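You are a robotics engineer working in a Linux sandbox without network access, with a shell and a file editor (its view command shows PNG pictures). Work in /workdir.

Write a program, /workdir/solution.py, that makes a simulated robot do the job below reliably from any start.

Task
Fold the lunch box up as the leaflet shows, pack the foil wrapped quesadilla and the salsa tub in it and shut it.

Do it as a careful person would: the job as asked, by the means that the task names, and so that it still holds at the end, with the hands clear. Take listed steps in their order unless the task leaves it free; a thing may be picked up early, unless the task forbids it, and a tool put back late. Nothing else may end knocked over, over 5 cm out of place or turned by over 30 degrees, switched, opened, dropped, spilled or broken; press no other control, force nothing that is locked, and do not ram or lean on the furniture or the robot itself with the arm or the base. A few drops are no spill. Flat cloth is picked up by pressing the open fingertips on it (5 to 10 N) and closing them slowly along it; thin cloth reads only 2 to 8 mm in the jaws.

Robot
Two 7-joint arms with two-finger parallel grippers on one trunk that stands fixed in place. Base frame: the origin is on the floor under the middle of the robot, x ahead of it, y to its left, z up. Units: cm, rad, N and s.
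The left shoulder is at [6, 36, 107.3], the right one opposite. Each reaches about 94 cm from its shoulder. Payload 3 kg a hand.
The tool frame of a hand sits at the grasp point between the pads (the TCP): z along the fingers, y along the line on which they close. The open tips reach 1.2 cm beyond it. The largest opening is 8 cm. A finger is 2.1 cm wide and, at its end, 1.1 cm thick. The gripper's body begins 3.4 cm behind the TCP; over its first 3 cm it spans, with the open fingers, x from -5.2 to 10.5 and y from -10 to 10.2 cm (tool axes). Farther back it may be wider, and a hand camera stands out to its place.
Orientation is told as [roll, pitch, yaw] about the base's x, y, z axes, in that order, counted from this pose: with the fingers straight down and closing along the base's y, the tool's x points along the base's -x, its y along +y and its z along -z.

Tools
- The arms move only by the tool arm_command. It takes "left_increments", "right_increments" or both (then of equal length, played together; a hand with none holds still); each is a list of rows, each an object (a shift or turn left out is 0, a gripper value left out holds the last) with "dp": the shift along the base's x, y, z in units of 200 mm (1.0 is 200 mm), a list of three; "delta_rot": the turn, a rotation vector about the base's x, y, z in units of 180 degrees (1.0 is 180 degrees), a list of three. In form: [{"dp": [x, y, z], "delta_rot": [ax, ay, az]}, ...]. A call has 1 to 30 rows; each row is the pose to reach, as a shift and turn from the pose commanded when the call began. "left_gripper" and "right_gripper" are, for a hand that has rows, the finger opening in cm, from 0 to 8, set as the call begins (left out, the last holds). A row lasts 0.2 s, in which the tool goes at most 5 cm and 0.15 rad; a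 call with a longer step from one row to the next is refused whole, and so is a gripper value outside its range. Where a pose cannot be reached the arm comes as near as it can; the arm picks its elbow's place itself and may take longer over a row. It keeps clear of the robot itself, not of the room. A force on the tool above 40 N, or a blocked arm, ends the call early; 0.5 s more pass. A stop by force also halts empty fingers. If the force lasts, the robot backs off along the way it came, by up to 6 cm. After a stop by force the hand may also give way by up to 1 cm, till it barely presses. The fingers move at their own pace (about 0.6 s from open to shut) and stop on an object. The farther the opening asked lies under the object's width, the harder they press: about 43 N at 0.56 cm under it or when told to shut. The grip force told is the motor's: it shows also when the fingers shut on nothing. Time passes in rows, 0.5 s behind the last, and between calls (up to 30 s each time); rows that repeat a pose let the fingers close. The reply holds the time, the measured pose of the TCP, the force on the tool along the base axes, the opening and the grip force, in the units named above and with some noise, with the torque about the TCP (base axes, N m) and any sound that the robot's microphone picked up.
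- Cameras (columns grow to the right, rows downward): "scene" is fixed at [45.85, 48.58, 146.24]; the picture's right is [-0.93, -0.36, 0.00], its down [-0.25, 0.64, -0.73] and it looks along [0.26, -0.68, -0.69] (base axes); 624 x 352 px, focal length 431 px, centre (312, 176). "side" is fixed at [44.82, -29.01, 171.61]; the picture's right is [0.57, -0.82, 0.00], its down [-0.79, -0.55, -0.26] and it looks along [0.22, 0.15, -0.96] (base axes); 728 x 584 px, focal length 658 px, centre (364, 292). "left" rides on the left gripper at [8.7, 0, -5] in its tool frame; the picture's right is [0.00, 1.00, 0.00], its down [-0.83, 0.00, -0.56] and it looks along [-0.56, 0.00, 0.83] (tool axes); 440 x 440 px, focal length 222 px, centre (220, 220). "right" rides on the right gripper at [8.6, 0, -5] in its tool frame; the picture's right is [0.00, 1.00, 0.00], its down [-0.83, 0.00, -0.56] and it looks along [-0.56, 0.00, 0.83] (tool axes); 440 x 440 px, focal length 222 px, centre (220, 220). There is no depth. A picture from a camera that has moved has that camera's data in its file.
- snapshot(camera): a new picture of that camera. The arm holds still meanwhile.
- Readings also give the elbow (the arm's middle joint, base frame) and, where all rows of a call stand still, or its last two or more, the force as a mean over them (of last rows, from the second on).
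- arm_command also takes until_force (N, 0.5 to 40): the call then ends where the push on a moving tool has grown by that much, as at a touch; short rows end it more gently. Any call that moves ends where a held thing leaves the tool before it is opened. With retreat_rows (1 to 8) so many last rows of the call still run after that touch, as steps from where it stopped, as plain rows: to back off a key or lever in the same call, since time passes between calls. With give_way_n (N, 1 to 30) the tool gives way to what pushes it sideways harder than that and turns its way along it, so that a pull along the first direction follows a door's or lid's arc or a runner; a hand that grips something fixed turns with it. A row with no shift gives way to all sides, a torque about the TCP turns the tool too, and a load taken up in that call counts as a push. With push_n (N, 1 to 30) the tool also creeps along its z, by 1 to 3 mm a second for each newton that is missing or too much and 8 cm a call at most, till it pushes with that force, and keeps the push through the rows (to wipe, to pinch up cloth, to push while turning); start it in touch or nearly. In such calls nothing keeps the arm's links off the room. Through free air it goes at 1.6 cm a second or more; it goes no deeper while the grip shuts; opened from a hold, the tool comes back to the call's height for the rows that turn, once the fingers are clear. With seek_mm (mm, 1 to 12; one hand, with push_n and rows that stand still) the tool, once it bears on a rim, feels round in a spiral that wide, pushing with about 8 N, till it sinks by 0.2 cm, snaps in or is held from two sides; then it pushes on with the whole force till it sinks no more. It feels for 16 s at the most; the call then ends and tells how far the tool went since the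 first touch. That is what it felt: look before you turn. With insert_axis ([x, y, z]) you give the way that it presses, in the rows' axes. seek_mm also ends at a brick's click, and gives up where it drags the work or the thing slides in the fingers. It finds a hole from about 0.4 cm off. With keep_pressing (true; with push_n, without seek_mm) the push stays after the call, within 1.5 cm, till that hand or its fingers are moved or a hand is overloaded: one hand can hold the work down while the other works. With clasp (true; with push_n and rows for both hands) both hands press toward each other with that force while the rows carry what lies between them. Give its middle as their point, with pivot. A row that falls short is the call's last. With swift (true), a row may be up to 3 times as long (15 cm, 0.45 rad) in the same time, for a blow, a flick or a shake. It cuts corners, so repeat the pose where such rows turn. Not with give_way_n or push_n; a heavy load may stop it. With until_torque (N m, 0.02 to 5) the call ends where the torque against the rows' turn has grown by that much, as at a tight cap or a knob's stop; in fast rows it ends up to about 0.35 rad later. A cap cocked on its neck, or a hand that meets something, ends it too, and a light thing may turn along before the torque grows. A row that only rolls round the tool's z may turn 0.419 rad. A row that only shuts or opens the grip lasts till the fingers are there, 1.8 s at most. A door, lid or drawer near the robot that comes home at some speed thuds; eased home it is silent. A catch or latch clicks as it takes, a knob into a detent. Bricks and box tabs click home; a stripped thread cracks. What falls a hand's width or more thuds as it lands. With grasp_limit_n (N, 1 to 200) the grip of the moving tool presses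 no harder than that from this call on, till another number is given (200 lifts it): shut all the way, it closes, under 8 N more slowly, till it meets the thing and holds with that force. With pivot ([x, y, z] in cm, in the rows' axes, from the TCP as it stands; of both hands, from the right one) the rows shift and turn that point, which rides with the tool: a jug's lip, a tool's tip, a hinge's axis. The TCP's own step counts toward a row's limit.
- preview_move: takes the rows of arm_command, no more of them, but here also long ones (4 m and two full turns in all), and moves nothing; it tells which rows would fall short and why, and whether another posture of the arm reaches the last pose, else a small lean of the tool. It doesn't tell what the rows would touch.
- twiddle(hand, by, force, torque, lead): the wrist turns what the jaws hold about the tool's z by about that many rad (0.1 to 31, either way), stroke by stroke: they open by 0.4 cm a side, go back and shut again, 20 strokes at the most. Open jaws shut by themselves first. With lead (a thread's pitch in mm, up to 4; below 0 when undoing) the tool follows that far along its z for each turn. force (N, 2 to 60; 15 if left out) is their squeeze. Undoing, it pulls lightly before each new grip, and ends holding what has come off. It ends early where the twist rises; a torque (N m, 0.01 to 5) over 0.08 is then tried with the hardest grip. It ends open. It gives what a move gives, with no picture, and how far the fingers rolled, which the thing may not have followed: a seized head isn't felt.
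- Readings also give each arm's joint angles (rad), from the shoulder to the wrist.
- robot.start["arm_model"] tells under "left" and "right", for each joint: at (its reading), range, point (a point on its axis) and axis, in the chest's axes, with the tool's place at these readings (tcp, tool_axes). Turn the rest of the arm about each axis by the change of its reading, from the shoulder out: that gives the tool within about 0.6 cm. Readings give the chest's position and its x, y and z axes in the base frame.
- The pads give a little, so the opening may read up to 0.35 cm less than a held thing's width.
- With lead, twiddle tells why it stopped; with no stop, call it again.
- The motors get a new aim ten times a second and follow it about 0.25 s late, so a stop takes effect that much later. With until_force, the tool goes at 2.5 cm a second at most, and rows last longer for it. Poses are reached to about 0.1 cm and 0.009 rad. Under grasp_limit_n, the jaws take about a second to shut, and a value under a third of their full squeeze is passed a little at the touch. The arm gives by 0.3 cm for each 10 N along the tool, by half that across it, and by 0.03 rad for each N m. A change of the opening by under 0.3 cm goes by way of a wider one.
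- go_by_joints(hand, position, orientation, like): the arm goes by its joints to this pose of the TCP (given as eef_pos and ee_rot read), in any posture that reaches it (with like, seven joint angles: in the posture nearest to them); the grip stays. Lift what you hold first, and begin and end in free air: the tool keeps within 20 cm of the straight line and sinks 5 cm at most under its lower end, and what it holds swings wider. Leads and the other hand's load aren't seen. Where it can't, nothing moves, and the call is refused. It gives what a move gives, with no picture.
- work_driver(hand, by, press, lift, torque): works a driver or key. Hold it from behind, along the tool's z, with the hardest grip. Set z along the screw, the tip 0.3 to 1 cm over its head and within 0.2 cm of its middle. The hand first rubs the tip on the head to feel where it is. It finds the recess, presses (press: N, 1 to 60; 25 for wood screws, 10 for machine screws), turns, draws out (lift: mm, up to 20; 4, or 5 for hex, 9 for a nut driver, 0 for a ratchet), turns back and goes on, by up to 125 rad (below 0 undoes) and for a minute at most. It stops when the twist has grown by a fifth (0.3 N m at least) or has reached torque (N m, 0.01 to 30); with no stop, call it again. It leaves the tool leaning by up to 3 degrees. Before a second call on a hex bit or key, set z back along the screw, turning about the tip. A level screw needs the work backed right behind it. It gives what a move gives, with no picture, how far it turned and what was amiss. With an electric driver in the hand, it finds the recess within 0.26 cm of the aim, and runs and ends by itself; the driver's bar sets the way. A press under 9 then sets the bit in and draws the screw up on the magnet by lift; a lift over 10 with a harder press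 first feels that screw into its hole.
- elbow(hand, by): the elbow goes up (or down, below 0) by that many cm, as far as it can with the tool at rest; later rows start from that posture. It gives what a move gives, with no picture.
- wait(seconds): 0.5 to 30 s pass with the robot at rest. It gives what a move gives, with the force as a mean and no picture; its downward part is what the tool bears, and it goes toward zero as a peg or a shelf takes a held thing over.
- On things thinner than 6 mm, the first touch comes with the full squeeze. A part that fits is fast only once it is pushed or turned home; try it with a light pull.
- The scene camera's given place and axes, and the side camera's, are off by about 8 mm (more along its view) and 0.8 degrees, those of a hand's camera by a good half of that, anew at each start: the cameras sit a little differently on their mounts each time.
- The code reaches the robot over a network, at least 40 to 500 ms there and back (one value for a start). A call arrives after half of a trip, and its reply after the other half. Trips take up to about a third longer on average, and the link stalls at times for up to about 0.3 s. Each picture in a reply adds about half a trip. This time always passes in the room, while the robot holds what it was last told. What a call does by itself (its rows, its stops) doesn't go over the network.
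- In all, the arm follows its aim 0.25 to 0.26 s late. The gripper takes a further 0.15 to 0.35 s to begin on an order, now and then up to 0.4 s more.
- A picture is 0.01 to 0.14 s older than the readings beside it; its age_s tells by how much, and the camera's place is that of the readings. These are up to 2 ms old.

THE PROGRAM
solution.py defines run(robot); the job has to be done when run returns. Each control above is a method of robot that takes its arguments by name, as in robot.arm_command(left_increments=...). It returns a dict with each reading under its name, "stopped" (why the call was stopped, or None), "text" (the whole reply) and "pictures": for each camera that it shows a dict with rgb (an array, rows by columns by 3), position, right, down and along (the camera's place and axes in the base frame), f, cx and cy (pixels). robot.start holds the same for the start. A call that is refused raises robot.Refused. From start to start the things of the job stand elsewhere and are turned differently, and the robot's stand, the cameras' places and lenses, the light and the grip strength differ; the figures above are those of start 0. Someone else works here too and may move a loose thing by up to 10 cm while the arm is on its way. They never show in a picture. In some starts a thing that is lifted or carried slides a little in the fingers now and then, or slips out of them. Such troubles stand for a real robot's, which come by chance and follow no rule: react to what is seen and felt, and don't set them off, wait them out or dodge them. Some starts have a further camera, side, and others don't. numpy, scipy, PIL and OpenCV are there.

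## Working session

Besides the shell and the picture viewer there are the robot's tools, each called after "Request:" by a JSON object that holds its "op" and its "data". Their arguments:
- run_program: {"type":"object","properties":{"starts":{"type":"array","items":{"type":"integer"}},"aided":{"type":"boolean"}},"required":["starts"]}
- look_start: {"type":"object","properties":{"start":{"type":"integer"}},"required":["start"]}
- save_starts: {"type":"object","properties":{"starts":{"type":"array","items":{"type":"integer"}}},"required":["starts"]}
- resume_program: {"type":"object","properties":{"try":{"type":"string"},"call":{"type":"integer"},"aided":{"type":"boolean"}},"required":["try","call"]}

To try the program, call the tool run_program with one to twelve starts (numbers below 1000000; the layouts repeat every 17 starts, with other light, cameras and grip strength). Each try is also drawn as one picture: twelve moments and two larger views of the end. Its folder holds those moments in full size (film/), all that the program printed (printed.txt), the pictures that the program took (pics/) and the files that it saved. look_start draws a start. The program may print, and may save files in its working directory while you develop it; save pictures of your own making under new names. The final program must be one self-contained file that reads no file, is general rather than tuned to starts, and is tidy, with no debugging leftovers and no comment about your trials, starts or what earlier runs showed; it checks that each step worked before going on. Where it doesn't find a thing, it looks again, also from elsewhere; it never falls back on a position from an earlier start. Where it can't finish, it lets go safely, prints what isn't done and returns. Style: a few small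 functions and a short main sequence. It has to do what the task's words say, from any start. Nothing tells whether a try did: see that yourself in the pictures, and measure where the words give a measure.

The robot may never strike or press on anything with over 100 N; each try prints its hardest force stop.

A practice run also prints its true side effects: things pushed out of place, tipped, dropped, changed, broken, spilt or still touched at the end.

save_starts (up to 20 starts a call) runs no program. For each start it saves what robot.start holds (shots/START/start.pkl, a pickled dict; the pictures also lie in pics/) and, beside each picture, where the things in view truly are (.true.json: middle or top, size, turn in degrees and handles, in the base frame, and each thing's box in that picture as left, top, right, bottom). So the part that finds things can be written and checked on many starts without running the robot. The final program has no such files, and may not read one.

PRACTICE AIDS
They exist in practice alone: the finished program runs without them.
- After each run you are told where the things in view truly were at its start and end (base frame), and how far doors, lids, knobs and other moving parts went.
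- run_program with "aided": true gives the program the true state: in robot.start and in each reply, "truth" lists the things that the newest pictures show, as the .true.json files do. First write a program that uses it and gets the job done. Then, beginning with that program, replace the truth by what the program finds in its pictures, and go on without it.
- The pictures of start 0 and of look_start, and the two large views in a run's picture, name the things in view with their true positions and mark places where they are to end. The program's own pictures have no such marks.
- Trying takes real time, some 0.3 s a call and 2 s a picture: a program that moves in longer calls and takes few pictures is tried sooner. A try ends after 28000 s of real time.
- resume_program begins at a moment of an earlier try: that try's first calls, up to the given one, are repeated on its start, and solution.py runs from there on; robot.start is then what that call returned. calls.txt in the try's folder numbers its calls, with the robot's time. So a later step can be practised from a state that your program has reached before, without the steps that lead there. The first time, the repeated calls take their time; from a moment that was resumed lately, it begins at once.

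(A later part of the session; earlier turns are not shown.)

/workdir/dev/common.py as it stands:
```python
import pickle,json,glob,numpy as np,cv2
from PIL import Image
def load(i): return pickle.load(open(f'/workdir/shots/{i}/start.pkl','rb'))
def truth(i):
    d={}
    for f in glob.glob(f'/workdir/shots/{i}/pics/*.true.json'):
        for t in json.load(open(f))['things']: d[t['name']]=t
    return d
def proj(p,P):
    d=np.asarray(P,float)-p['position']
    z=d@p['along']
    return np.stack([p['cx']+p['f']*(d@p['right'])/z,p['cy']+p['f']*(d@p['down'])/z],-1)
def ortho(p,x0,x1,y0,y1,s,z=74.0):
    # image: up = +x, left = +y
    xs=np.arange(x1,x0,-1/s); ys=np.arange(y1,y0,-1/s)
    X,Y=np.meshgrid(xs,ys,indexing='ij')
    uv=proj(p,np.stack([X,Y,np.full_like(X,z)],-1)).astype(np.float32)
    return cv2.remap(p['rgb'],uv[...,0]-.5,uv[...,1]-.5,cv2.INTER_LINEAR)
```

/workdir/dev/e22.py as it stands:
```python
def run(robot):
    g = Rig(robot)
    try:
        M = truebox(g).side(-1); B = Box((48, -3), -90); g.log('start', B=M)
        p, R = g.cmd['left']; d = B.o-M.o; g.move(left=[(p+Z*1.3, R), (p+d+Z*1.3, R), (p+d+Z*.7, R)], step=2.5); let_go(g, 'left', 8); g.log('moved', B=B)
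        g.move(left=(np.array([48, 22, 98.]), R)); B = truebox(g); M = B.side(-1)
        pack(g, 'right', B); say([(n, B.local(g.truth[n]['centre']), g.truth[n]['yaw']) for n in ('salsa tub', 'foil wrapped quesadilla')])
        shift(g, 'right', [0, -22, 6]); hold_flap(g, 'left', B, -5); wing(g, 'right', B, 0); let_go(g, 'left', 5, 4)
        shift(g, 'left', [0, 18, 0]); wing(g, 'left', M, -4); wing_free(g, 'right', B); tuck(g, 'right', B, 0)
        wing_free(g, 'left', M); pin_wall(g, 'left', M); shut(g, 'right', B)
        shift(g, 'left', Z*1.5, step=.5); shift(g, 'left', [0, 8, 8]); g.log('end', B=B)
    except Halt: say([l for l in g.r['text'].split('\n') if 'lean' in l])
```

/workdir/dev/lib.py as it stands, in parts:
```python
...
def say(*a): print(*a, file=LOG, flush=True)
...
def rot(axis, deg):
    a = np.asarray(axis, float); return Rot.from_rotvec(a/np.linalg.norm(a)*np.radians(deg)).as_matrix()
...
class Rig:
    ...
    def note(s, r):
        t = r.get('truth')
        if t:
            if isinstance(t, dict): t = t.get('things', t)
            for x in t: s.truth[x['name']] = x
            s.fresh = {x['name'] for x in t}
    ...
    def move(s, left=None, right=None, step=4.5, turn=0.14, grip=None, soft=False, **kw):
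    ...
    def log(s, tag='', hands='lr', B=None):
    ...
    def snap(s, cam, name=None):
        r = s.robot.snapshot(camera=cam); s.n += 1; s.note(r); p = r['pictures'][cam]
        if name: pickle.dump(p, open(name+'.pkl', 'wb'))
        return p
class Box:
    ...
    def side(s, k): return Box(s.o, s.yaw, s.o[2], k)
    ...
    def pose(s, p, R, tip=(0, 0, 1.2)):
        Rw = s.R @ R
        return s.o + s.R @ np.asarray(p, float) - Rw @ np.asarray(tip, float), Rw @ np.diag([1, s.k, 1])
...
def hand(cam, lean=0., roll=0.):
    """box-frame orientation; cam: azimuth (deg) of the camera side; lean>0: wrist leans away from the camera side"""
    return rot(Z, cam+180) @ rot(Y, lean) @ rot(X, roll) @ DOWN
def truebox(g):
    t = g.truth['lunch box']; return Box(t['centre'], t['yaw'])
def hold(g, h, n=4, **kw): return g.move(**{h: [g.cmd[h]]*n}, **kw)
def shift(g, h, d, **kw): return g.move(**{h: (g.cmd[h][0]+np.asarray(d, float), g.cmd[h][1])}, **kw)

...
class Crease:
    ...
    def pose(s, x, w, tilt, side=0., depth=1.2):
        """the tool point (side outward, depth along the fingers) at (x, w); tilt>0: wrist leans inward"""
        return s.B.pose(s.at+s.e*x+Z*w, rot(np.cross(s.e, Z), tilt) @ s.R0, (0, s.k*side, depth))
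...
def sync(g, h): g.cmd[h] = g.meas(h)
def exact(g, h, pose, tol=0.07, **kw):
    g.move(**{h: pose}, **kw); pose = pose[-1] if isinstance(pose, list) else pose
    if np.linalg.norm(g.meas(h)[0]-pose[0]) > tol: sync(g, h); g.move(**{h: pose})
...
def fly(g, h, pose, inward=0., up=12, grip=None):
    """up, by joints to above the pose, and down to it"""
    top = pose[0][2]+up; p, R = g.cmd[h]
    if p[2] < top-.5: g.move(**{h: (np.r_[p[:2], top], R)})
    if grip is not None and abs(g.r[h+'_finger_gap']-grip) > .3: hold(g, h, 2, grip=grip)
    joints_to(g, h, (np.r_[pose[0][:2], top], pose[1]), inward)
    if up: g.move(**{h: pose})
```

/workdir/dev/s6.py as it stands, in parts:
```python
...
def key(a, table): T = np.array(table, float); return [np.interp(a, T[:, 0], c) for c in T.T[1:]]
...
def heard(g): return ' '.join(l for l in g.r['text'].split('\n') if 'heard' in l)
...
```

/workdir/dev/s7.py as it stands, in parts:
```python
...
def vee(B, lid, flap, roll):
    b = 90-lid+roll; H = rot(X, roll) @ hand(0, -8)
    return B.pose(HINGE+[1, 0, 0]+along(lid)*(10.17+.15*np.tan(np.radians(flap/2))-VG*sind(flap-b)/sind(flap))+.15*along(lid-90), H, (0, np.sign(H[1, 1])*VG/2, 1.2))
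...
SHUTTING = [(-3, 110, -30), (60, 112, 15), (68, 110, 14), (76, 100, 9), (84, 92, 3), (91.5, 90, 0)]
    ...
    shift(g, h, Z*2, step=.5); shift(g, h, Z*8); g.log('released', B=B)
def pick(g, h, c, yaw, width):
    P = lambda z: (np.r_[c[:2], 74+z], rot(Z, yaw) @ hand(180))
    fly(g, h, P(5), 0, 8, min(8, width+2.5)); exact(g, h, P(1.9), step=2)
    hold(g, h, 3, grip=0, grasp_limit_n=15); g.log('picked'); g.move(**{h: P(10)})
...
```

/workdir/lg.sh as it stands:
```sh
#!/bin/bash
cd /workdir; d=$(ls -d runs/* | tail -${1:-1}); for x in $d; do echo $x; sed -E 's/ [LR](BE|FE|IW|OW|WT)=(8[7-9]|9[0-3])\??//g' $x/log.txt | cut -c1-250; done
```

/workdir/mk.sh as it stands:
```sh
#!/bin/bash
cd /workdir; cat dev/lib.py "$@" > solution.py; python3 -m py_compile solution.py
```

```bash
cd /workdir; python3 - <<'E'
s=open('dev/s7.py').read()
i=s.index('def pick(')
s=s[:i]+'''def pick(g, h, c, yaw, width, z):
    P = lambda z: (np.r_[c[:2], 74+z], rot(Z, yaw) @ hand(180))
    fly(g, h, P(5), 0, 8, min(8, width+2.5)); exact(g, h, P(z), step=2)
    hold(g, h, 3, grip=0, grasp_limit_n=15); g.log('picked'); g.move(**{h: P(10)})
def lay(g, h, B, u, v, width, z):
    P = lambda z, u=u, v=v: B.pose((u, v, z-1.2), hand(270))
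    g.move(**{h: [P(10, 20, -3), P(10, v=-3), P(6)]}); exact(g, h, P(z), step=1); g.log('down', B=B)
    hold(g, h, 2, grip=width+.4, grasp_limit_n=200); g.log('laid', B=B); g.move(**{h: [P(6), P(10, v=-3), P(10, 20, -3)]}, step=2.5)
def pack(g, h):
    t = g.truth['foil wrapped quesadilla']; yaw = (t['yaw']+90) % 180-90
    pick(g, h, np.array(t['centre'])-rot(Z, yaw) @ X*.7, yaw, 4.7, 1.9); lay(g, h, truebox(g), 2.1, -.45, 4.7, 3.1)
    t = g.truth['salsa tub']; pick(g, h, t['centre'], 0, 4.2, 2.3); lay(g, h, truebox(g), -2.5, -1.5, 4.2, 3.3)
'''
open('dev/s7.py','w').write(s)
s=open('dev/e22.py').read()
s=s.replace("pack(g, 'right', B);","pack(g, 'right'); B = truebox(g); M = B.side(-1);").replace("shift(g, 'right', [0, -22, 6]); ","shift(g, 'right', [0, -4, 6]); ")
open('dev/e22.py','w').write(s)
E
./mk.sh dev/drag.py dev/s[2-7].py dev/e22.py; cat runs/078_start14/calls.txt | sed -n 208,224p
```

```text
208 377.4 s arm_command
209 378.6 s arm_command
210 381.6 s arm_command
211 384.1 s arm_command
212 385.8 s arm_command
213 386.9 s arm_command
214 388.5 s arm_command
215 389.4 s arm_command
216 391.4 s arm_command
217 395.6 s go_by_joints
218 396.6 s arm_command
219 397.7 s arm_command
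220 398.6 s arm_command
221 401.4 s arm_command
222 402.5 s arm_command
223 405.1 s arm_command
224 406.4 s arm_command
```

Request:
{"op": "resume_program", "data": {"try": "077_start14", "call": 210, "aided": true}}

```text
start 14: the program crashed; ended at 389 s after 4 calls; force stops 0; side effects: none; picture: runs/080_start14/film.png
truly, at the start (base frame, cm): lunch box middle [46.8, -7.0, 74.1], turned -74.0 degrees; foil wrapped quesadilla middle [40.9, -37.6, 74.8], turned -6.0 degrees; lunch box inside top [47.2, -6.9, 74.3], turned -74.0 degrees; salsa tub middle [51.3, -33.1, 75.0], turned -116.0 degrees; lunch box left wall top middle [43.0, 6.3, 74.1], turned to 0.0 degrees (shut 90.0, open 0.0); lunch box left outer wall middle [43.8, 3.5, 74.1], turned to -0.0 degrees (shut 90.0, open 0.0); lunch box left inner wall middle [42.2, 9.0, 74.1], turned to 0.0 degrees (shut 90.0, open 0.0); lunch box left front ear middle [36.6, 0.8, 74.1], turned to -0.0 degrees (shut 90.0, open 0.0); lunch box right inner wall middle [51.4, -22.9, 74.1], turned to 0.0 degrees (shut 90.0, open 0.0); lunch box left back ear middle [51.3, 5.0, 74.1], turned to 0.0 degrees (shut 90.0, open 0.0); lunch box right wall top middle [50.7, -20.2, 74.1], turned to 0.0 degrees (shut 90.0, open 0.0); lunch box right front ear middle [42.3, -19.0, 74.1], turned to -0.0 degrees (shut 90.0, open 0.0); lunch box front wall middle [39.4, -9.1, 74.1], turned to 0.0 degrees (shut 90.0, open 0.0); green lid middle [41.8, 21.2, 75.2], turned 90.0 degrees; lunch box right outer wall middle [49.9, -17.4, 74.1], turned to -0.0 degrees (shut 90.0, open 0.0); lunch box back wall middle [54.3, -4.8, 74.1], turned to -0.0 degrees (shut 90.0, open 0.0)
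truly, at the end (base frame, cm): lunch box middle [48.1, -3.1, 74.1], turned -90.0 degrees; foil wrapped quesadilla middle [40.9, -37.6, 74.8], turned -6.0 degrees; lunch box inside top [48.5, -3.1, 74.3], turned -90.0 degrees; salsa tub middle [52.0, -32.6, 75.0], turned -124.0 degrees; lunch box right lid wing middle [53.8, -12.1, 84.4], turned to -0.3 degrees (shut 90.0, open 0.0); lunch box right wall top middle [48.1, -11.1, 79.3], turned to 88.7 degrees (shut 90.0, open 0.0); lunch box right outer wall middle [48.1, -11.4, 76.7], turned to 89.4 degrees (shut 90.0, open 0.0); lunch box right inner wall middle [48.1, -10.7, 76.8], turned to 90.5 degrees (shut 90.0, open 0.0); lunch box left lid wing middle [53.7, 6.0, 84.4], turned to 0.8 degrees (shut 90.0, open 0.0); red lid middle [50.6, 21.2, 75.2], turned 90.0 degrees; sour cream cup middle [50.6, 29.8, 75.7], turned 90.0 degrees; green lid middle [41.8, 21.2, 75.2], turned 90.0 degrees; salsa cup middle [41.8, 29.8, 75.7], turned 90.0 degrees; lunch box lid middle [53.8, -3.1, 84.3], turned to 0.3 degrees (shut 90.0, open 0.0); lunch box left wall top middle [48.1, 4.9, 79.2], turned to 91.6 degrees (shut 90.0, open 0.0); lunch box tuck flap middle [54.0, -3.1, 91.6], turned to 0.7 degrees (shut 90.0, open 0.0)
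truly, parts that move: lunch box left wall top turns from 90 (shut) to 0 (open) degrees: 0 at the start, 0 to 91.7 on the way, 91.6 at the end; lunch box left outer wall turns from 90 (shut) to 0 (open) degrees: -0 at the start, -0 to 89.5 on the way, 89.4 at the end; lunch box left inner wall turns from 90 (shut) to 0 (open) degrees: 0 at the start, 0 to 89 on the way, 87.6 at the end; lunch box left front ear turns from 90 (shut) to 0 (open) degrees: -0 at the start, -0 to 89.4 on the way, 89.4 at the end; lunch box right inner wall turns from 90 (shut) to 0 (open) degrees: 0 at the start, 0 to 90.5 on the way, 90.5 at the end; lunch box left back ear turns from 90 (shut) to 0 (open) degrees: 0 at the start, 0 to 89.4 on the way, 89.4 at the end; lunch box right wall top turns from 90 (shut) to 0 (open) degrees: 0 at the start, 0 to 88.7 on the way, 88.7 at the end; lunch box right front ear turns from 90 (shut) to 0 (open) degrees: -0 at the start, -0 to -0 on the way, -0 at the end
Traceback (most recent call last):
  File "solution.py", line 556, in run
    pack(g, 'right'); B = truebox(g); M = B.side(-1); say([(n, B.local(g.truth[n]['centre']), g.truth[n]['yaw']) for n in ('salsa tub', 'foil wrapped quesadilla')])
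    ~~~~^^^^^^^^^^^^
  File "solution.py", line 547, in pack
    t = g.truth['foil wrapped quesadilla']; yaw = (t['yaw']+90) % 180-90
        ~~~~~~~^^^^^^^^^^^^^^^^^^^^^^^^^^^
KeyError: 'foil wrapped quesadilla'
```

```bash
cd /workdir; ./lg.sh
```

```text
runs/080_start14
[0] start: l[7.99 -0.47 1.87] F[6.1 -5.8 26.7] g0.97 r[-9.60 -6.00 11.70] F[0.2 -0.7 -0.6] g2.47 | BW=87 FW=88 @54.1,-17.2,-90
[3] moved: l[-8.12 -0.64 9.43] F[0.3 -0.2 -0.1] g2.45 e[0.01 -0.11 -1.14] 0.2d r[23.83 0.16 11.63] F[-0.2 -0.2 -0.2] g2.47 | BW=87 FW=88 @48.1,-3.1,-90
```

```bash
cd /workdir; sed -i "s/        M = truebox(g).side(-1); B = Box((48, -3), -90)/        g.truth.setdefault('foil wrapped quesadilla', dict(centre=[40.9, -37.6, 74.8], yaw=-6)); g.truth.setdefault('salsa tub', dict(centre=[52, -32.6, 75], yaw=0))\n&/" dev/e22.py; ./mk.sh dev/drag.py dev/s[2-7].py dev/e22.py
```

```text
(no output)
```

Request:
{"op": "resume_program", "data": {"try": "077_start14", "call": 210, "aided": true}}

```text
start 14: the program ran to its end; ended at 502 s after 70 calls; force stops 0; side effects: lunch lid is still touched; lunch flap is still touched; lunch left side is still touched; lunch left roll is still touched; picture: runs/081_start14/film.png
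truly, at the start (base frame, cm): lunch box middle [46.8, -7.0, 74.1], turned -74.0 degrees; foil wrapped quesadilla middle [40.9, -37.6, 74.8], turned -6.0 degrees; lunch box inside top [47.2, -6.9, 74.3], turned -74.0 degrees; salsa tub middle [51.3, -33.1, 75.0], turned -116.0 degrees; lunch box left wall top middle [43.0, 6.3, 74.1], turned to 0.0 degrees (shut 90.0, open 0.0); lunch box left outer wall middle [43.8, 3.5, 74.1], turned to -0.0 degrees (shut 90.0, open 0.0); lunch box left inner wall middle [42.2, 9.0, 74.1], turned to 0.0 degrees (shut 90.0, open 0.0); lunch box left front ear middle [36.6, 0.8, 74.1], turned to -0.0 degrees (shut 90.0, open 0.0); lunch box right inner wall middle [51.4, -22.9, 74.1], turned to 0.0 degrees (shut 90.0, open 0.0); lunch box left back ear middle [51.3, 5.0, 74.1], turned to 0.0 degrees (shut 90.0, open 0.0); lunch box right wall top middle [50.7, -20.2, 74.1], turned to 0.0 degrees (shut 90.0, open 0.0); lunch box right front ear middle [42.3, -19.0, 74.1], turned to -0.0 degrees (shut 90.0, open 0.0); lunch box front wall middle [39.4, -9.1, 74.1], turned to 0.0 degrees (shut 90.0, open 0.0); green lid middle [41.8, 21.2, 75.2], turned 90.0 degrees; lunch box right outer wall middle [49.9, -17.4, 74.1], turned to -0.0 degrees (shut 90.0, open 0.0); lunch box back wall middle [54.3, -4.8, 74.1], turned to -0.0 degrees (shut 90.0, open 0.0)
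truly, at the end (base frame, cm): lunch box middle [48.4, -3.1, 74.1], turned -89.0 degrees; foil wrapped quesadilla middle [48.3, -5.1, 75.1], turned 0.0 degrees; lunch box inside top [48.8, -3.1, 74.3], turned -89.0 degrees; lunch box left wall top middle [48.4, 5.0, 79.2], turned to 91.3 degrees (shut 90.0, open 0.0); lunch box left lid wing middle [48.0, 3.7, 78.8], turned to 103.2 degrees (shut 90.0, open 0.0); lunch box tuck flap middle [43.5, -3.1, 79.5], turned to 99.3 degrees (shut 90.0, open 0.0); lunch box left outer wall middle [48.4, 5.3, 76.7], turned to 89.5 degrees (shut 90.0, open 0.0); lunch box left inner wall middle [48.4, 4.6, 76.7], turned to 87.9 degrees (shut 90.0, open 0.0); lunch box lid middle [48.6, -3.1, 80.5], turned to 74.6 degrees (shut 90.0, open 0.0); lunch box left front ear middle [45.3, 4.9, 76.7], turned to 89.5 degrees (shut 90.0, open 0.0); lunch box front wall middle [43.1, -3.1, 76.7], turned to 87.2 degrees (shut 90.0, open 0.0); lunch box right lid wing middle [48.1, -9.8, 78.8], turned to 103.3 degrees (shut 90.0, open 0.0); lunch box right wall top middle [48.5, -11.1, 79.3], turned to 88.4 degrees (shut 90.0, open 0.0); lunch box right front ear middle [45.4, -11.1, 76.7], turned to 89.4 degrees (shut 90.0, open 0.0); lunch box right inner wall middle [48.5, -10.7, 76.8], turned to 90.8 degrees (shut 90.0, open 0.0); lunch box right outer wall middle [48.5, -11.4, 76.7], turned to 89.4 degrees (shut 90.0, open 0.0)
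truly, parts that move: lunch box left wall top turns from 90 (shut) to 0 (open) degrees: 0 at the start, 0 to 91.7 on the way, 91.3 at the end; lunch box left outer wall turns from 90 (shut) to 0 (open) degrees: -0 at the start, -0 to 89.5 on the way, 89.5 at the end; lunch box left inner wall turns from 90 (shut) to 0 (open) degrees: 0 at the start, 0 to 89 on the way, 87.9 at the end; lunch box left front ear turns from 90 (shut) to 0 (open) degrees: -0 at the start, -0 to 89.5 on the way, 89.5 at the end; lunch box right inner wall turns from 90 (shut) to 0 (open) degrees: 0 at the start, 0 to 90.8 on the way, 90.8 at the end; lunch box left back ear turns from 90 (shut) to 0 (open) degrees: 0 at the start, 0 to 89.5 on the way, 89.5 at the end; lunch box right wall top turns from 90 (shut) to 0 (open) degrees: 0 at the start, 0 to 88.7 on the way, 88.4 at the end; lunch box right front ear turns from 90 (shut) to 0 (open) degrees: -0 at the start, -0 to 89.4 on the way, 89.4 at the end
```

```bash
cd /workdir; ./lg.sh
```

```text
runs/081_start14
[0] start: l[7.99 -0.47 1.87] F[6.1 -5.8 26.7] g0.97 r[-9.60 -6.00 11.70] F[0.2 -0.7 -0.6] g2.47 | BW=87 FW=88 @54.1,-17.2,-90
[3] moved: l[-8.10 -0.62 9.42] F[0.3 0.4 -0.9] g2.45 e[0.03 -0.09 -1.15] 0.2d r[23.83 0.15 11.65] F[-0.1 -0.1 -0.5] g2.47 | BW=87 FW=88 @48.1,-3.0,-90
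[11] picked: l[47.67 22.29 96.65] F[0.1 0.8 -0.2] g2.45 e[-0.33 0.29 -1.35] 0.2d r[40.16 -37.50 75.86] F[0.4 0.0 0.0] g4.45 | BW=87? FW=88? @48.1,-3.0,-90
[15] down: r[2.08 -0.52 3.11] F[-0.3 0.4 -1.2] g4.45 | BW=87 FW=88 @48.1,-3.0,-90
[16] laid: | BW=87 FW=88 @48.1,-3.0,-90
[24] picked: r[52.15 -32.62 76.24] F[1.0 -0.5 0.5] g4.14 e[0.15 -0.02 -0.06] 0.2d | BW=87? FW=88? @48.1,-3.0,-90
[28] down: r[-2.60 -1.47 3.37] F[-0.6 -0.7 -0.6] g4.14 | BW=87 FW=88 @48.1,-3.0,-90
[29] laid: | BW=87 FW=88 @48.1,-2.9,-90
[('salsa tub', array([-2.6, -1.6,  1.3]), -124.0), ('foil wrapped quesadilla', array([34.7, -7.2,  0.8]), -6)]
[37] flap held: l[-3.68 6.08 18.07] F[-0.2 0.4 -0.3] g0.25 e[0.07 -0.06 0.13] 0.2d r[24.19 -2.98 16.07] F[-0.1 -0.6 0.8] g4.65 | BW=87 FW=88 TF=3 @48.2,-3.0,-90
[42] wing 90: l[-3.76 6.04 18.05] F[-1.8 -2.3 0.8] g0.25 r[8.88 5.54 12.10] F[2.4 1.7 -0.4] g4.03 | BW=87 FW=88 RLW=88 TF=3 @47.9,-2.8,-91
[43] wing 135: l[-3.79 6.11 18.08] F[-2.5 0.7 -0.1] g0.25 e[-0.04 -0.03 0.14] 0.3d r[6.86 5.56 12.17] F[1.5 -0.3 0.5] g4.04 e[0.10 -0.19 0.09] 0.3d | BW=87 FW=88 RLW=130 TF=3 @48.0,-2.8,-90
[44] wing pinched: l[-3.62 6.09 18.07] F[-0.3 0.2 0.2] g0.25 e[0.13 -0.05 0.13] 0.1d r[5.80 5.54 12.04] F[-0.3 -0.1 0.5] g1.35 | BW=87 FW=87 LID=2 RLW=161 @48.6,-3.0,-90
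[50] wing 90: l[8.84 5.40 11.97] F[2.3 1.6 0.4] g3.98 r[-5.88 5.52 12.03] F[-1.9 -2.5 0.9] g0.63 e[-0.05 -0.15 -0.05] 0.6d | BW=87 FW=87? LLW=86 LID=2 RLW=172 @48.2,-3.1,-89
[51] wing 135: l[6.78 5.60 12.05] F[2.0 0.2 0.1] g4.03 e[0.02 -0.15 -0.03] 0.2d r[-5.94 5.63 12.04] F[-2.7 0.3 -0.8] g0.58 | BW=87 FW=87? LLW=128 LID=2 RLW=172 @48.5,-3.0,-91
[52] wing pinched: l[5.77 5.61 12.01] F[0.8 0.5 -0.4] g1.74 r[-5.79 5.54 12.06] F[-0.9 -0.5 0.6] g0.58 | BW=87 FW=87? LLW=155 LID=2 RLW=172 @48.6,-2.7,-93
[54] wing free: r[13.93 5.59 13.06] F[-0.2 0.6 0.8] g5.02 | BW=87 FW=87? LLW=172 LID=2 RLW=103 @48.5,-3.2,-88
[59] tucked: l[-5.71 5.61 12.02] F[-0.3 -0.7 0.1] g0.59 r[1.16 5.21 14.84] F[0.7 -0.1 3.0] g3.53 | BW=87 FW=87? LLW=172 LID=2 RLW=103 TF=109 @48.4,-3.1,-90
[61] wing free: l[13.95 5.61 13.17] F[-0.2 -0.1 0.2] g4.99 e[0.12 -0.06 0.09] 0.3d r[-1.13 5.20 14.81] F[-1.5 -1.8 2.9] g3.53 | BW=87 FW=87? LLW=103 LID=2 RLW=103 TF=109 @48.4,-3.1,-90
[65] pinned: l[9.23 0.09 6.43] F[1.4 -0.6 15.1] g5.99 r[-1.12 5.19 14.82] F[-0.7 -0.6 3.3] g3.51 | BW=87 FW=87 LLW=103 LID=3 RLW=103 TF=109 @48.4,-3.1,-90
[66] lid 30 : l[-9.22 0.11 6.43] F[-0.8 1.1 14.8] g5.99 r[1.26 0.43 13.05] F[-0.1 0.5 4.4] g3.60 e[0.09 -0.01 0.16] 0.5d | BW=92 FW=87 LLW=103 LID=28 RLW=103 TF=111 @48.4,-3.1,-90
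[67] lid 55 : l[-9.22 0.11 6.43] F[-0.5 0.1 15.5] g5.99 r[1.22 -2.09 10.22] F[-0.6 -0.5 3.4] g3.64 | BW=92 FW=87 LLW=103 LID=53 RLW=103 TF=112 @48.4,-3.1,-90
[68] lid 63 : l[-9.22 0.11 6.43] F[-1.2 -0.3 14.9] g5.99 r[1.17 -2.56 9.34] F[2.4 -3.1 4.6] g3.61 e[0.00 -0.04 0.20] 0.4d | BW=92? FW=87 LLW=103 LID=60 RLW=103 TF=110 @48.4,-3.1,-90
[69] lid 69 : l[-9.23 0.11 6.43] F[-1.7 -0.2 15.5] g5.99 r[1.15 -2.85 8.61] F[2.5 -4.5 4.2] g3.56 | BW=92? FW=87 LLW=103 LID=68 RLW=103 TF=106 @48.4,-3.1,-89
   STOP stopped in row 2 (right hand): the held thing left the tool; the commanded pose is now the measured one
[70] HALT: l[48.21 6.32 80.43] F[-0.1 0.7 14.5] g5.99 r[44.96 -4.09 82.06] F[0.0 0.6 1.4] g3.52 | BW=92? FW=87 LLW=103 LID=75 RLW=103 TF=99 @48.4,-3.1,-89
[]
```

View /workdir/runs/081_start14/film.png

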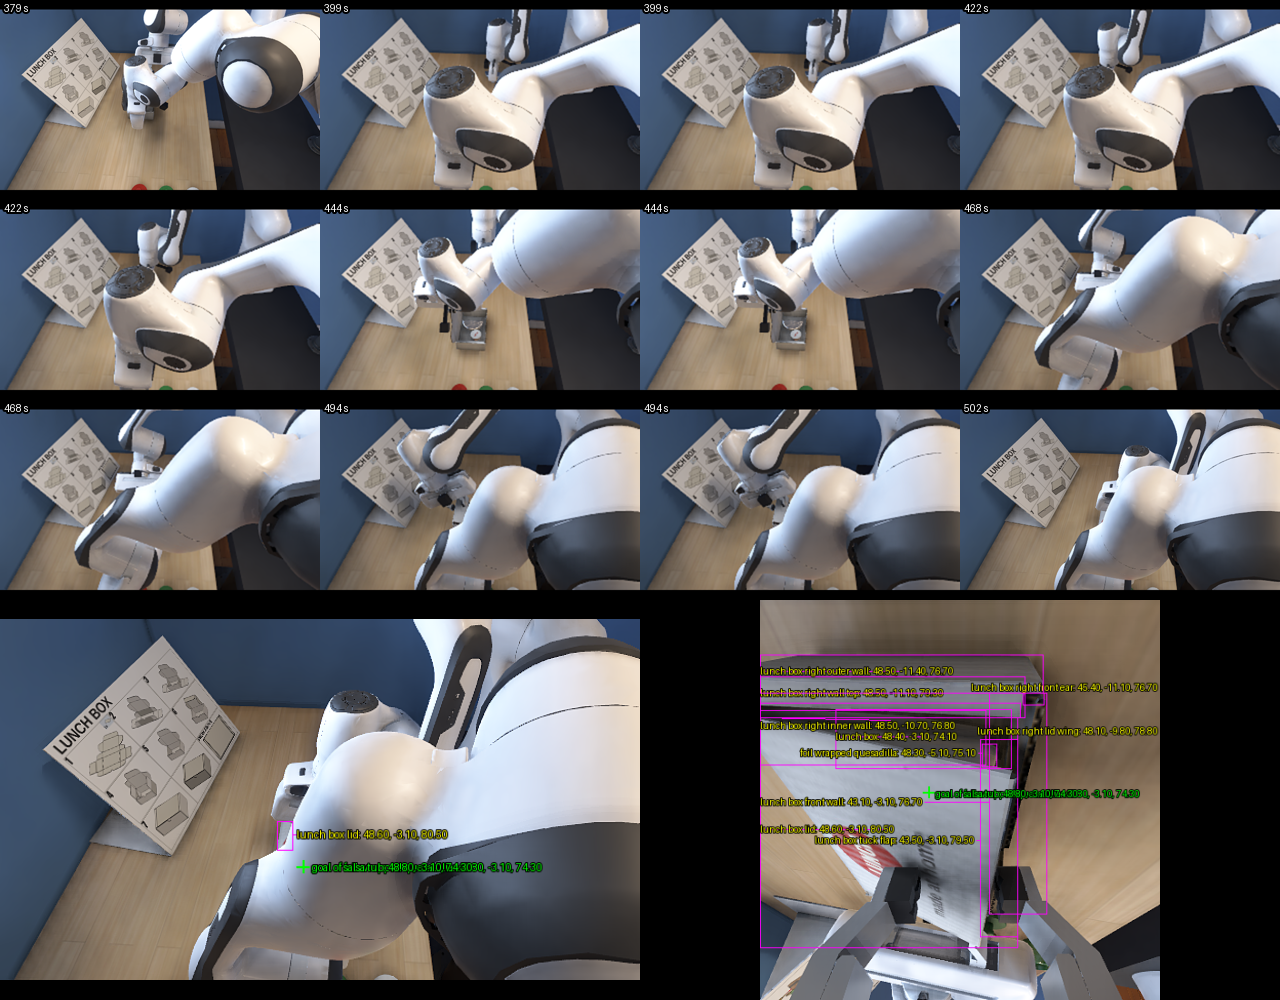

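```bash
cd /workdir; cat > dev/e24.py <<'E'
def run(robot):
    g = Rig(robot)
    try:
        B = truebox(g); M = B.side(-1); h = 'right'
        for A in ((76,), (80, 84), (88,), (90,), (91.5,), (93,)):
            g.move(**{h: [vee(B, a, *key(a, SHUTTING)) for a in A]}, step=1.2, soft=True); g.log(f'lid {A[-1]} '+heard(g), B=B)
        shift(g, h, Z*2, step=.5); shift(g, h, Z*8); g.log('released', B=B)
        sync(g, 'left'); shift(g, 'left', Z*1.5, step=.5); shift(g, 'left', [0, 8, 8]); g.log('end', B=B)
        g.r = robot.wait(seconds=10); g.note(g.r); g.log('waited', B=B); g.snap('right')
    except Halt: say([l for l in g.r['text'].split('\n') if 'lean' in l])
E
./mk.sh dev/drag.py dev/s[2-7].py dev/e24.py; tail -2 runs/081_start14/calls.txt
```

```text
279 500.2 s arm_command
280 501.7 s arm_command
```

Request:
{"op": "resume_program", "data": {"try": "081_start14", "call": 280, "aided": true}}

```text
start 14: the program ran to its end; ended at 528 s after 12 calls; force stops 0; side effects: none; picture: runs/082_start14/film.png
truly, at the start (base frame, cm): lunch box middle [46.8, -7.0, 74.1], turned -74.0 degrees; foil wrapped quesadilla middle [40.9, -37.6, 74.8], turned -6.0 degrees; lunch box inside top [47.2, -6.9, 74.3], turned -74.0 degrees; salsa tub middle [51.3, -33.1, 75.0], turned -116.0 degrees; lunch box left wall top middle [43.0, 6.3, 74.1], turned to 0.0 degrees (shut 90.0, open 0.0); lunch box left outer wall middle [43.8, 3.5, 74.1], turned to -0.0 degrees (shut 90.0, open 0.0); lunch box left inner wall middle [42.2, 9.0, 74.1], turned to 0.0 degrees (shut 90.0, open 0.0); lunch box left front ear middle [36.6, 0.8, 74.1], turned to -0.0 degrees (shut 90.0, open 0.0); lunch box right inner wall middle [51.4, -22.9, 74.1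], turned to 0.0 degrees (shut 90.0, open 0.0); lunch box left back ear middle [51.3, 5.0, 74.1], turned to 0.0 degrees (shut 90.0, open 0.0); lunch box right wall top middle [50.7, -20.2, 74.1], turned to 0.0 degrees (shut 90.0, open 0.0); lunch box right front ear middle [42.3, -19.0, 74.1], turned to -0.0 degrees (shut 90.0, open 0.0); lunch box front wall middle [39.4, -9.1, 74.1], turned to 0.0 degrees (shut 90.0, open 0.0); green lid middle [41.8, 21.2, 75.2], turned 90.0 degrees; lunch box right outer wall middle [49.9, -17.4, 74.1], turned to -0.0 degrees (shut 90.0, open 0.0); lunch box back wall middle [54.3, -4.8, 74.1], turned to -0.0 degrees (shut 90.0, open 0.0)
truly, at the end (base frame, cm): lunch box middle [48.9, -4.0, 74.1], turned -89.0 degrees; lunch box inside top [49.3, -4.0, 74.3], turned -89.0 degrees; lunch box lid middle [48.9, -4.0, 79.1], turned to 90.3 degrees (shut 90.0, open 0.0); lunch box left wall top middle [48.7, 4.0, 79.2], turned to 90.6 degrees (shut 90.0, open 0.0); lunch box tuck flap middle [43.9, -4.1, 76.7], turned to 89.2 degrees (shut 90.0, open 0.0); lunch box right wall top middle [49.0, -12.0, 79.3], turned to 88.4 degrees (shut 90.0, open 0.0); lunch box front wall middle [43.5, -4.1, 76.7], turned to 87.2 degrees (shut 90.0, open 0.0); lunch box right lid wing middle [49.0, -10.8, 77.3], turned to 103.3 degrees (shut 90.0, open 0.0); lunch box left outer wall middle [48.7, 4.3, 76.7], turned to 89.4 degrees (shut 90.0, open 0.0); red lid middle [50.8, 21.7, 75.2], turned 91.0 degrees; lunch box left front ear middle [45.7, 3.9, 76.7], turned to 89.5 degrees (shut 90.0, open 0.0); lunch box left inner wall middle [48.8, 3.6, 76.7], turned to 88.6 degrees (shut 90.0, open 0.0); lunch box left lid wing middle [48.7, 2.8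, 77.3], turned to 103.1 degrees (shut 90.0, open 0.0); lunch box right front ear middle [45.9, -12.1, 76.7], turned to 89.4 degrees (shut 90.0, open 0.0); lunch box right inner wall middle [49.0, -11.7, 76.8], turned to 90.8 degrees (shut 90.0, open 0.0); green lid middle [41.8, 21.2, 75.2], turned 90.0 degrees
truly, parts that move: lunch box left wall top turns from 90 (shut) to 0 (open) degrees: 0 at the start, 0 to 91.7 on the way, 90.6 at the end; lunch box left outer wall turns from 90 (shut) to 0 (open) degrees: -0 at the start, -0 to 90.5 on the way, 89.4 at the end; lunch box left inner wall turns from 90 (shut) to 0 (open) degrees: 0 at the start, 0 to 89 on the way, 88.6 at the end; lunch box left front ear turns from 90 (shut) to 0 (open) degrees: -0 at the start, -0 to 90 on the way, 89.5 at the end; lunch box right inner wall turns from 90 (shut) to 0 (open) degrees: 0 at the start, 0 to 90.8 on the way, 90.8 at the end; lunch box left back ear turns from 90 (shut) to 0 (open) degrees: 0 at the start, 0 to 90 on the way, 89.5 at the end; lunch box right wall top turns from 90 (shut) to 0 (open) degrees: 0 at the start, 0 to 88.7 on the way, 88.4 at the end; lunch box right front ear turns from 90 (shut) to 0 (open) degrees: -0 at the start, -0 to 89.4 on the way, 89.4 at the end
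```

```bash
cd /workdir; ./lg.sh
```

```text
runs/082_start14
[1] lid 76 : l[-9.94 -0.42 4.22] F[-1.9 -0.6 14.2] g5.96 r[1.14 -3.05 7.91] F[-0.9 0.3 3.0] g3.51 | FW=87 LLW=103 LID=76 RLW=103 TF=99 @48.9,-3.9,-89
[2] lid 84 : l[-9.94 -0.43 4.22] F[-1.9 -0.2 14.3] g5.96 r[1.22 -3.12 7.19] F[0.7 0.6 1.9] g3.51 | FW=87 LLW=103 LID=84 RLW=103 TF=94 @48.9,-4.0,-89
[3] lid 88 : l[-9.94 -0.42 4.22] F[-1.6 -0.4 15.0] g5.96 r[1.12 -3.02 6.79] F[0.5 1.3 2.7] g3.49 | FW=87 LLW=103 LID=88 RLW=103 TF=92 @48.9,-4.0,-89
[4] lid 90 : l[-9.94 -0.43 4.22] F[-1.8 -0.7 15.1] g5.96 r[1.12 -3.02 6.57] F[-0.2 0.1 4.6] g3.49 | FW=87 LLW=103 LID=90 RLW=103 TF=90 @48.9,-4.0,-89
[5] lid 91.5 : l[-9.94 -0.43 4.22] F[-2.5 -1.4 14.3] g5.96 r[1.12 -3.01 6.54] F[0.1 0.2 7.6] g3.49 e[-0.05 0.03 0.20] 0.3d | FW=87 LLW=103 LID=90 RLW=103 TF=89 @48.9,-4.0,-89
[6] lid 93 : l[-9.94 -0.43 4.22] F[-1.7 -0.5 14.1] g5.96 r[1.12 -3.00 6.52] F[-2.9 -1.5 13.6] g3.49 e[-0.05 0.04 0.36] 0.1d | FW=87 LLW=103 LID=90 RLW=103 TF=89 @48.9,-4.0,-89
[8] released: l[-9.94 -0.43 4.22] F[-2.0 -0.2 13.4] g5.96 r[1.30 -3.20 16.18] F[0.5 0.3 -0.3] g3.48 e[0.13 -0.16 0.02] 0.2d | BW=92 FW=87 LLW=103 LID=90 RLW=103 TF=89 @48.9,-4.0,-89
[10] end: l[-17.95 -0.67 13.44] F[0.1 0.5 -0.5] g5.96 e[-0.01 -0.24 -0.28] 1.2d r[1.27 -3.16 16.16] F[-0.1 0.3 0.4] g3.48 e[0.10 -0.12 -0.00] 0.2d | BW=92? FW=87 LLW=103 LID=90 RLW=103 TF=89 @48.9,-4.0,-89
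[10] waited: l[-18.00 -0.69 13.45] F[0.7 -0.3 0.0] g5.96 e[-0.06 -0.26 -0.27] 1.4d | BW=92? FW=87 LLW=103 LID=90 RLW=103 TF=89 @48.9,-4.0,-89
```

```bash
cd /workdir
python3 - <<'E'
import sys; sys.path.insert(0,'dev')
from common import *
for i in range(17):
    T=truth(i); S=load(i)
    o=f"{i:2d} cams {''.join(k[:2] for k in S['pictures'])} "
    for n in ('lunch box','foil wrapped quesadilla','salsa tub'):
        t=T.get(n); o+=f"{n[:5]} {t['centre'][0]:.0f},{t['centre'][1]:.0f},{t['yaw']:.0f} " if t else f'{n[:5]} ? '
    o+=' | '+' '.join(f"{n[:9]}({t['centre'][0]:.0f},{t['centre'][1]:.0f})" for n,t in T.items() if not n.startswith(('lunch','foil','salsa tub')))
    print(o); print('      L',S['left_eef_pos'],'R',S['right_eef_pos'], 'scene',np.round(S['pictures']['scene']['position']), np.round(S['pictures']['scene']['along'],2))
E
```

```text
 0 cams scrilesi lunch 60,-12,-30 foil  49,-32,155 salsa 68,-35,-77  | white lid(48,26) green lid(57,26)
      L [48.26, 4.96, 103.42] R [36.65, -31.77, 104.66] scene [ 46.  49. 146.] [ 0.26 -0.68 -0.69]
 1 cams scrilesi lunch 59,-10,-133 foil  66,-37,148 salsa 51,-36,120  | 
      L [48.52, -0.58, 102.45] R [44.81, -42.93, 101.43] scene [ 35.  43. 143.] [ 0.24 -0.68 -0.69]
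 2 cams scrilesi lunch 47,-7,-146 foil  38,-27,-10 salsa 52,-43,6  | 
      L [55.98, 2.1, 98.07] R [37.18, -41.84, 100.6] scene [ 82.  25. 151.] [-0.36 -0.51 -0.78]
 3 cams scrilesi lunch 56,-10,-32 foil  48,-27,-76 salsa 55,-38,59  | 
      L [53.19, 0.66, 100.73] R [39.36, -43.19, 101.72] scene [ 11.  96. 193.] [ 0.31 -0.67 -0.67]
 4 cams scrilesi lunch 53,-12,-100 foil  70,-38,62 salsa 61,-31,-96  | 
      L [61.53, 0.32, 106.48] R [51.84, -40.7, 97.71] scene [ 43.  53. 133.] [ 0.19 -0.8  -0.57]
 5 cams scrilesi lunch 50,-6,-100 foil  53,-38,-56 salsa 72,-26,-157  | white lid(48,21) green lid(57,21)
      L [40.61, 6.15, 106.38] R [41.05, -35.63, 106.92] scene [ 88.  44. 144.] [-0.34 -0.69 -0.64]
 6 cams scrilesi lunch 43,-1,-84 foil  42,-31,116 salsa 52,-25,-7  | 
      L [40.72, 5.35, 107.58] R [54.39, -34.79, 106.89] scene [ 72.  70. 178.] [-0.19 -0.65 -0.74]
 7 cams scrilesi lunch 38,-20,-79 foil  52,-40,-141 salsa 36,-52,-162  | 
      L [48.05, -6.79, 99.61] R [37.74, -42.66, 108.15] scene [-10.  23. 148.] [ 0.58 -0.46 -0.67]
 8 cams scrilesi lunch 50,-15,-134 foil  42,-40,109 salsa 47,-58,-121  | green lid(47,16) red lid(56,16)
      L [48.27, -4.91, 103.77] R [32.38, -45.66, 105.45] scene [ 80.   7. 162.] [-0.33 -0.4  -0.86]
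 9 cams scrilesi lunch 46,-5,165 foil  49,-40,-174 salsa 40,-37,174  | 
      L [61.04, 1.48, 107.29] R [39.84, -39.32, 98.58] scene [ -9.  26. 138.] [ 0.62 -0.5  -0.61]
10 cams scrilesi lunch 54,-22,-13 foil  49,-44,-19 salsa 39,-34,96  | 
      L [48.07, -6.51, 100.16] R [39.6, -42.94, 105.76] scene [ 91.   6. 163.] [-0.39 -0.31 -0.87]
11 cams scrilesi lunch 54,-9,-123 foil  51,-39,-102 salsa 49,-55,-123  | red lid(66,16) green lid(57,16) sour crea(66,25)
      L [66.95, 0.43, 99.75] R [41.9, -49.03, 108.25] scene [ 33.  79. 154.] [ 0.22 -0.77 -0.6 ]
12 cams scrilesi lunch 49,-1,-123 foil  49,-42,27 salsa 52,-23,-61  | 
      L [69.03, 11.23, 107.04] R [43.59, -31.04, 99.49] scene [ 47.  48. 150.] [ 0.  -0.6 -0.8]
13 cams scrilesi lunch 66,-20,32 foil  52,-45,-39 salsa 61,-43,-2  | red lid(66,16) green lid(57,16)
      L [65.17, -2.36, 102.16] R [42.38, -49.73, 102.27] scene [ 52.  76. 155.] [ 0.11 -0.78 -0.62]
14 cams scrilesi lunch 47,-7,-74 foil  41,-38,-6 salsa 51,-33,-116  | green lid(42,21)
      L [40.76, 4.86, 106.45] R [44.84, -39.64, 102.44] scene [ 42.  43. 144.] [ 0.04 -0.68 -0.73]
15 cams scrilesi lunch 61,-16,15 foil  46,-40,166 salsa 57,-42,18  | white lid(48,16)
      L [48.19, -5.58, 104.17] R [37.21, -48.31, 108.26] scene [  8.  72. 149.] [ 0.44 -0.71 -0.55]
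16 cams scrilesi lunch 43,-3,-134 foil  44,-36,92 salsa 51,-50,-33  | red lid(51,21)
      L [64.85, 2.01, 105.84] R [43.25, -47.64, 107.75] scene [  7.  78. 147.] [ 0.39 -0.72 -0.57]
```

```bash
cd /workdir; python3 - <<'E'
import sys; sys.path.insert(0,'dev')
from common import *
ims=[]
for i in range(16):
    p=load(i)['pictures']['scene']; ims.append(cv2.resize(p['rgb'],(400,226),interpolation=cv2.INTER_AREA))
Image.fromarray(np.vstack([np.hstack(ims[i:i+4]) for i in range(0,16,4)])).save('/tmp/a.png')
E
```

```text
(no output)
```

View /tmp/a.png

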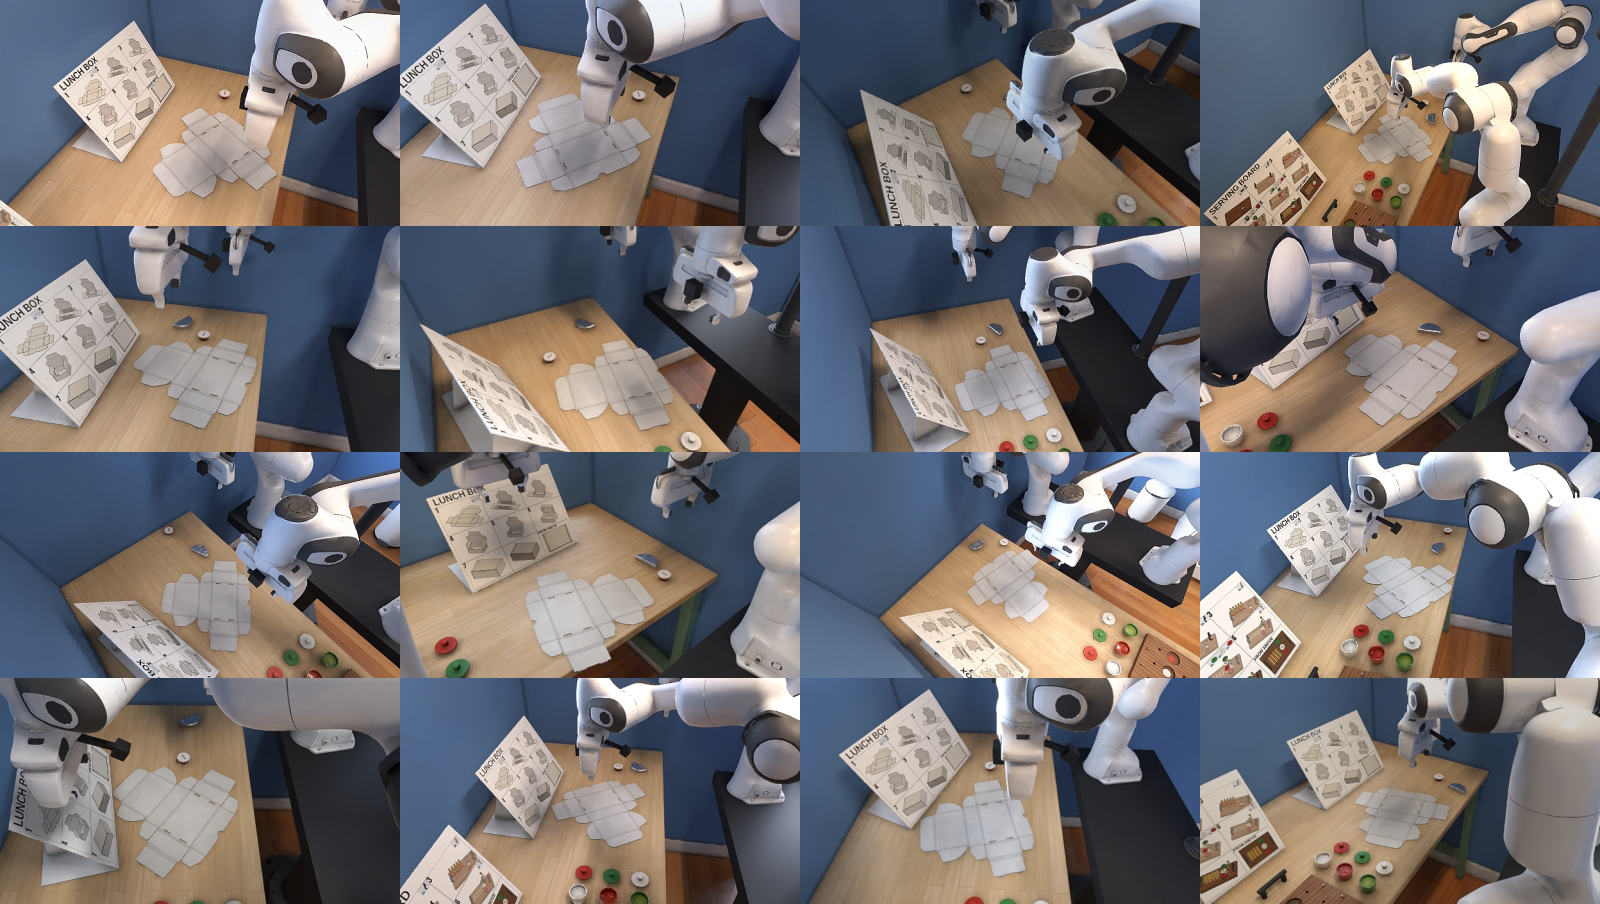

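```bash
cd /workdir; cat dev/t5.py; python3 - <<'E'
import sys; sys.path.insert(0,'dev')
from common import *
ims=[]
for i in (0,1,2,6,7,8,11,12,14,16):
    S=load(i); im=ortho(S['pictures']['side'],15,95,-72,38,3).copy()
    for y in range(-70,40,10): cv2.line(im,(int((38-y)*3),0),(int((38-y)*3),239),(255,255,0) if y==-50 else (0,0,0),1)
    for x in range(20,95,10): cv2.line(im,(0,int((95-x)*3)),(10 if x!=50 else 330,int((95-x)*3)),(255,0,0),1)
    cv2.putText(im,str(i),(12,20),0,.7,(255,0,0),2); ims.append(im[:240,:330])
Image.fromarray(np.vstack([np.hstack(ims[i:i+5]) for i in (0,5)])).save('/tmp/a.png')
E
grep -h "joints allow\|out of reach" runs/0[4-8]*/printed.txt runs/0[4-8]*/log.txt | cut -c1-420 | sort | uniq | head -6
```

```text
import sys; sys.path.insert(0,'/workdir/dev')
from mock import *
ns=load('lib.py','drag.py',*sys.argv[1:]); globals().update(ns)
def put(*a,**k): m.put(*a,**k); g.note(m.reply())
def log(s,tag='',*a,**k):
    w=m.worst; bad=w['arms'][0]<4.3 or w['elbow']<-49 or w['lim'][0]<.15 or w['err']>.3 or w['speed']>.45
    if bad: print('   ',tag,*w['arms'],'| y',w['elbow'],'| lim',*w['lim'],'| err',w['err'],'| v',w['speed'])
    m.reset()
Rig.log=log
def fresh():
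    global m,g
    m=Mock(14); g=Rig(m); return m,g
if __name__=='__main__':
  for edge in (25,33,41):
    print(edge); fresh(); c=(edge+7,-10); put(c,-90,back_wall=19)
    B=front_up(g); tip_floor(g,B); pin(g,'left',B,inward=-5); g.log('pin'); lid_over(g,B); unpin(g,'left'); T=Box((50,-10),-90); to_work(g,T); put((50,-10),-90)
    pin(g,'left',T); g.log('pin'); ears(g,'right',T,inward=6); unpin(g,'left'); pin(g,'right',T.side(-1),inward=0); g.log('pin'); ears(g,'left',T.side(-1))
    gf 0.8 [89.1, 66.8, 103.1, 91.7, 90.0] left joints allow a turn about the tool's z of: [4.014, -1.745]
    gf 1.1 [88.9, 75.4, 94.0, 91.7, 89.9] right joints allow a turn about the tool's z of: [2.443, -4.887]
    gf 1.2 [88.9, 75.3, 94.4, 91.7, 89.9] right joints allow a turn about the tool's z of: [2.443, -4.887]
    gf 1.2 [88.9, 75.3, 94.7, 91.7, 89.9] right joints allow a turn about the tool's z of: [2.443, -4.887]
    gf 1.3 [88.9, 75.1, 94.2, 91.7, 89.9] right joints allow a turn about the tool's z of: [2.443, -4.887]
    gf 1.3 [88.9, 75.4, 94.2, 91.7, 89.9] right joints allow a turn about the tool's z of: [2.443, -4.887]
```

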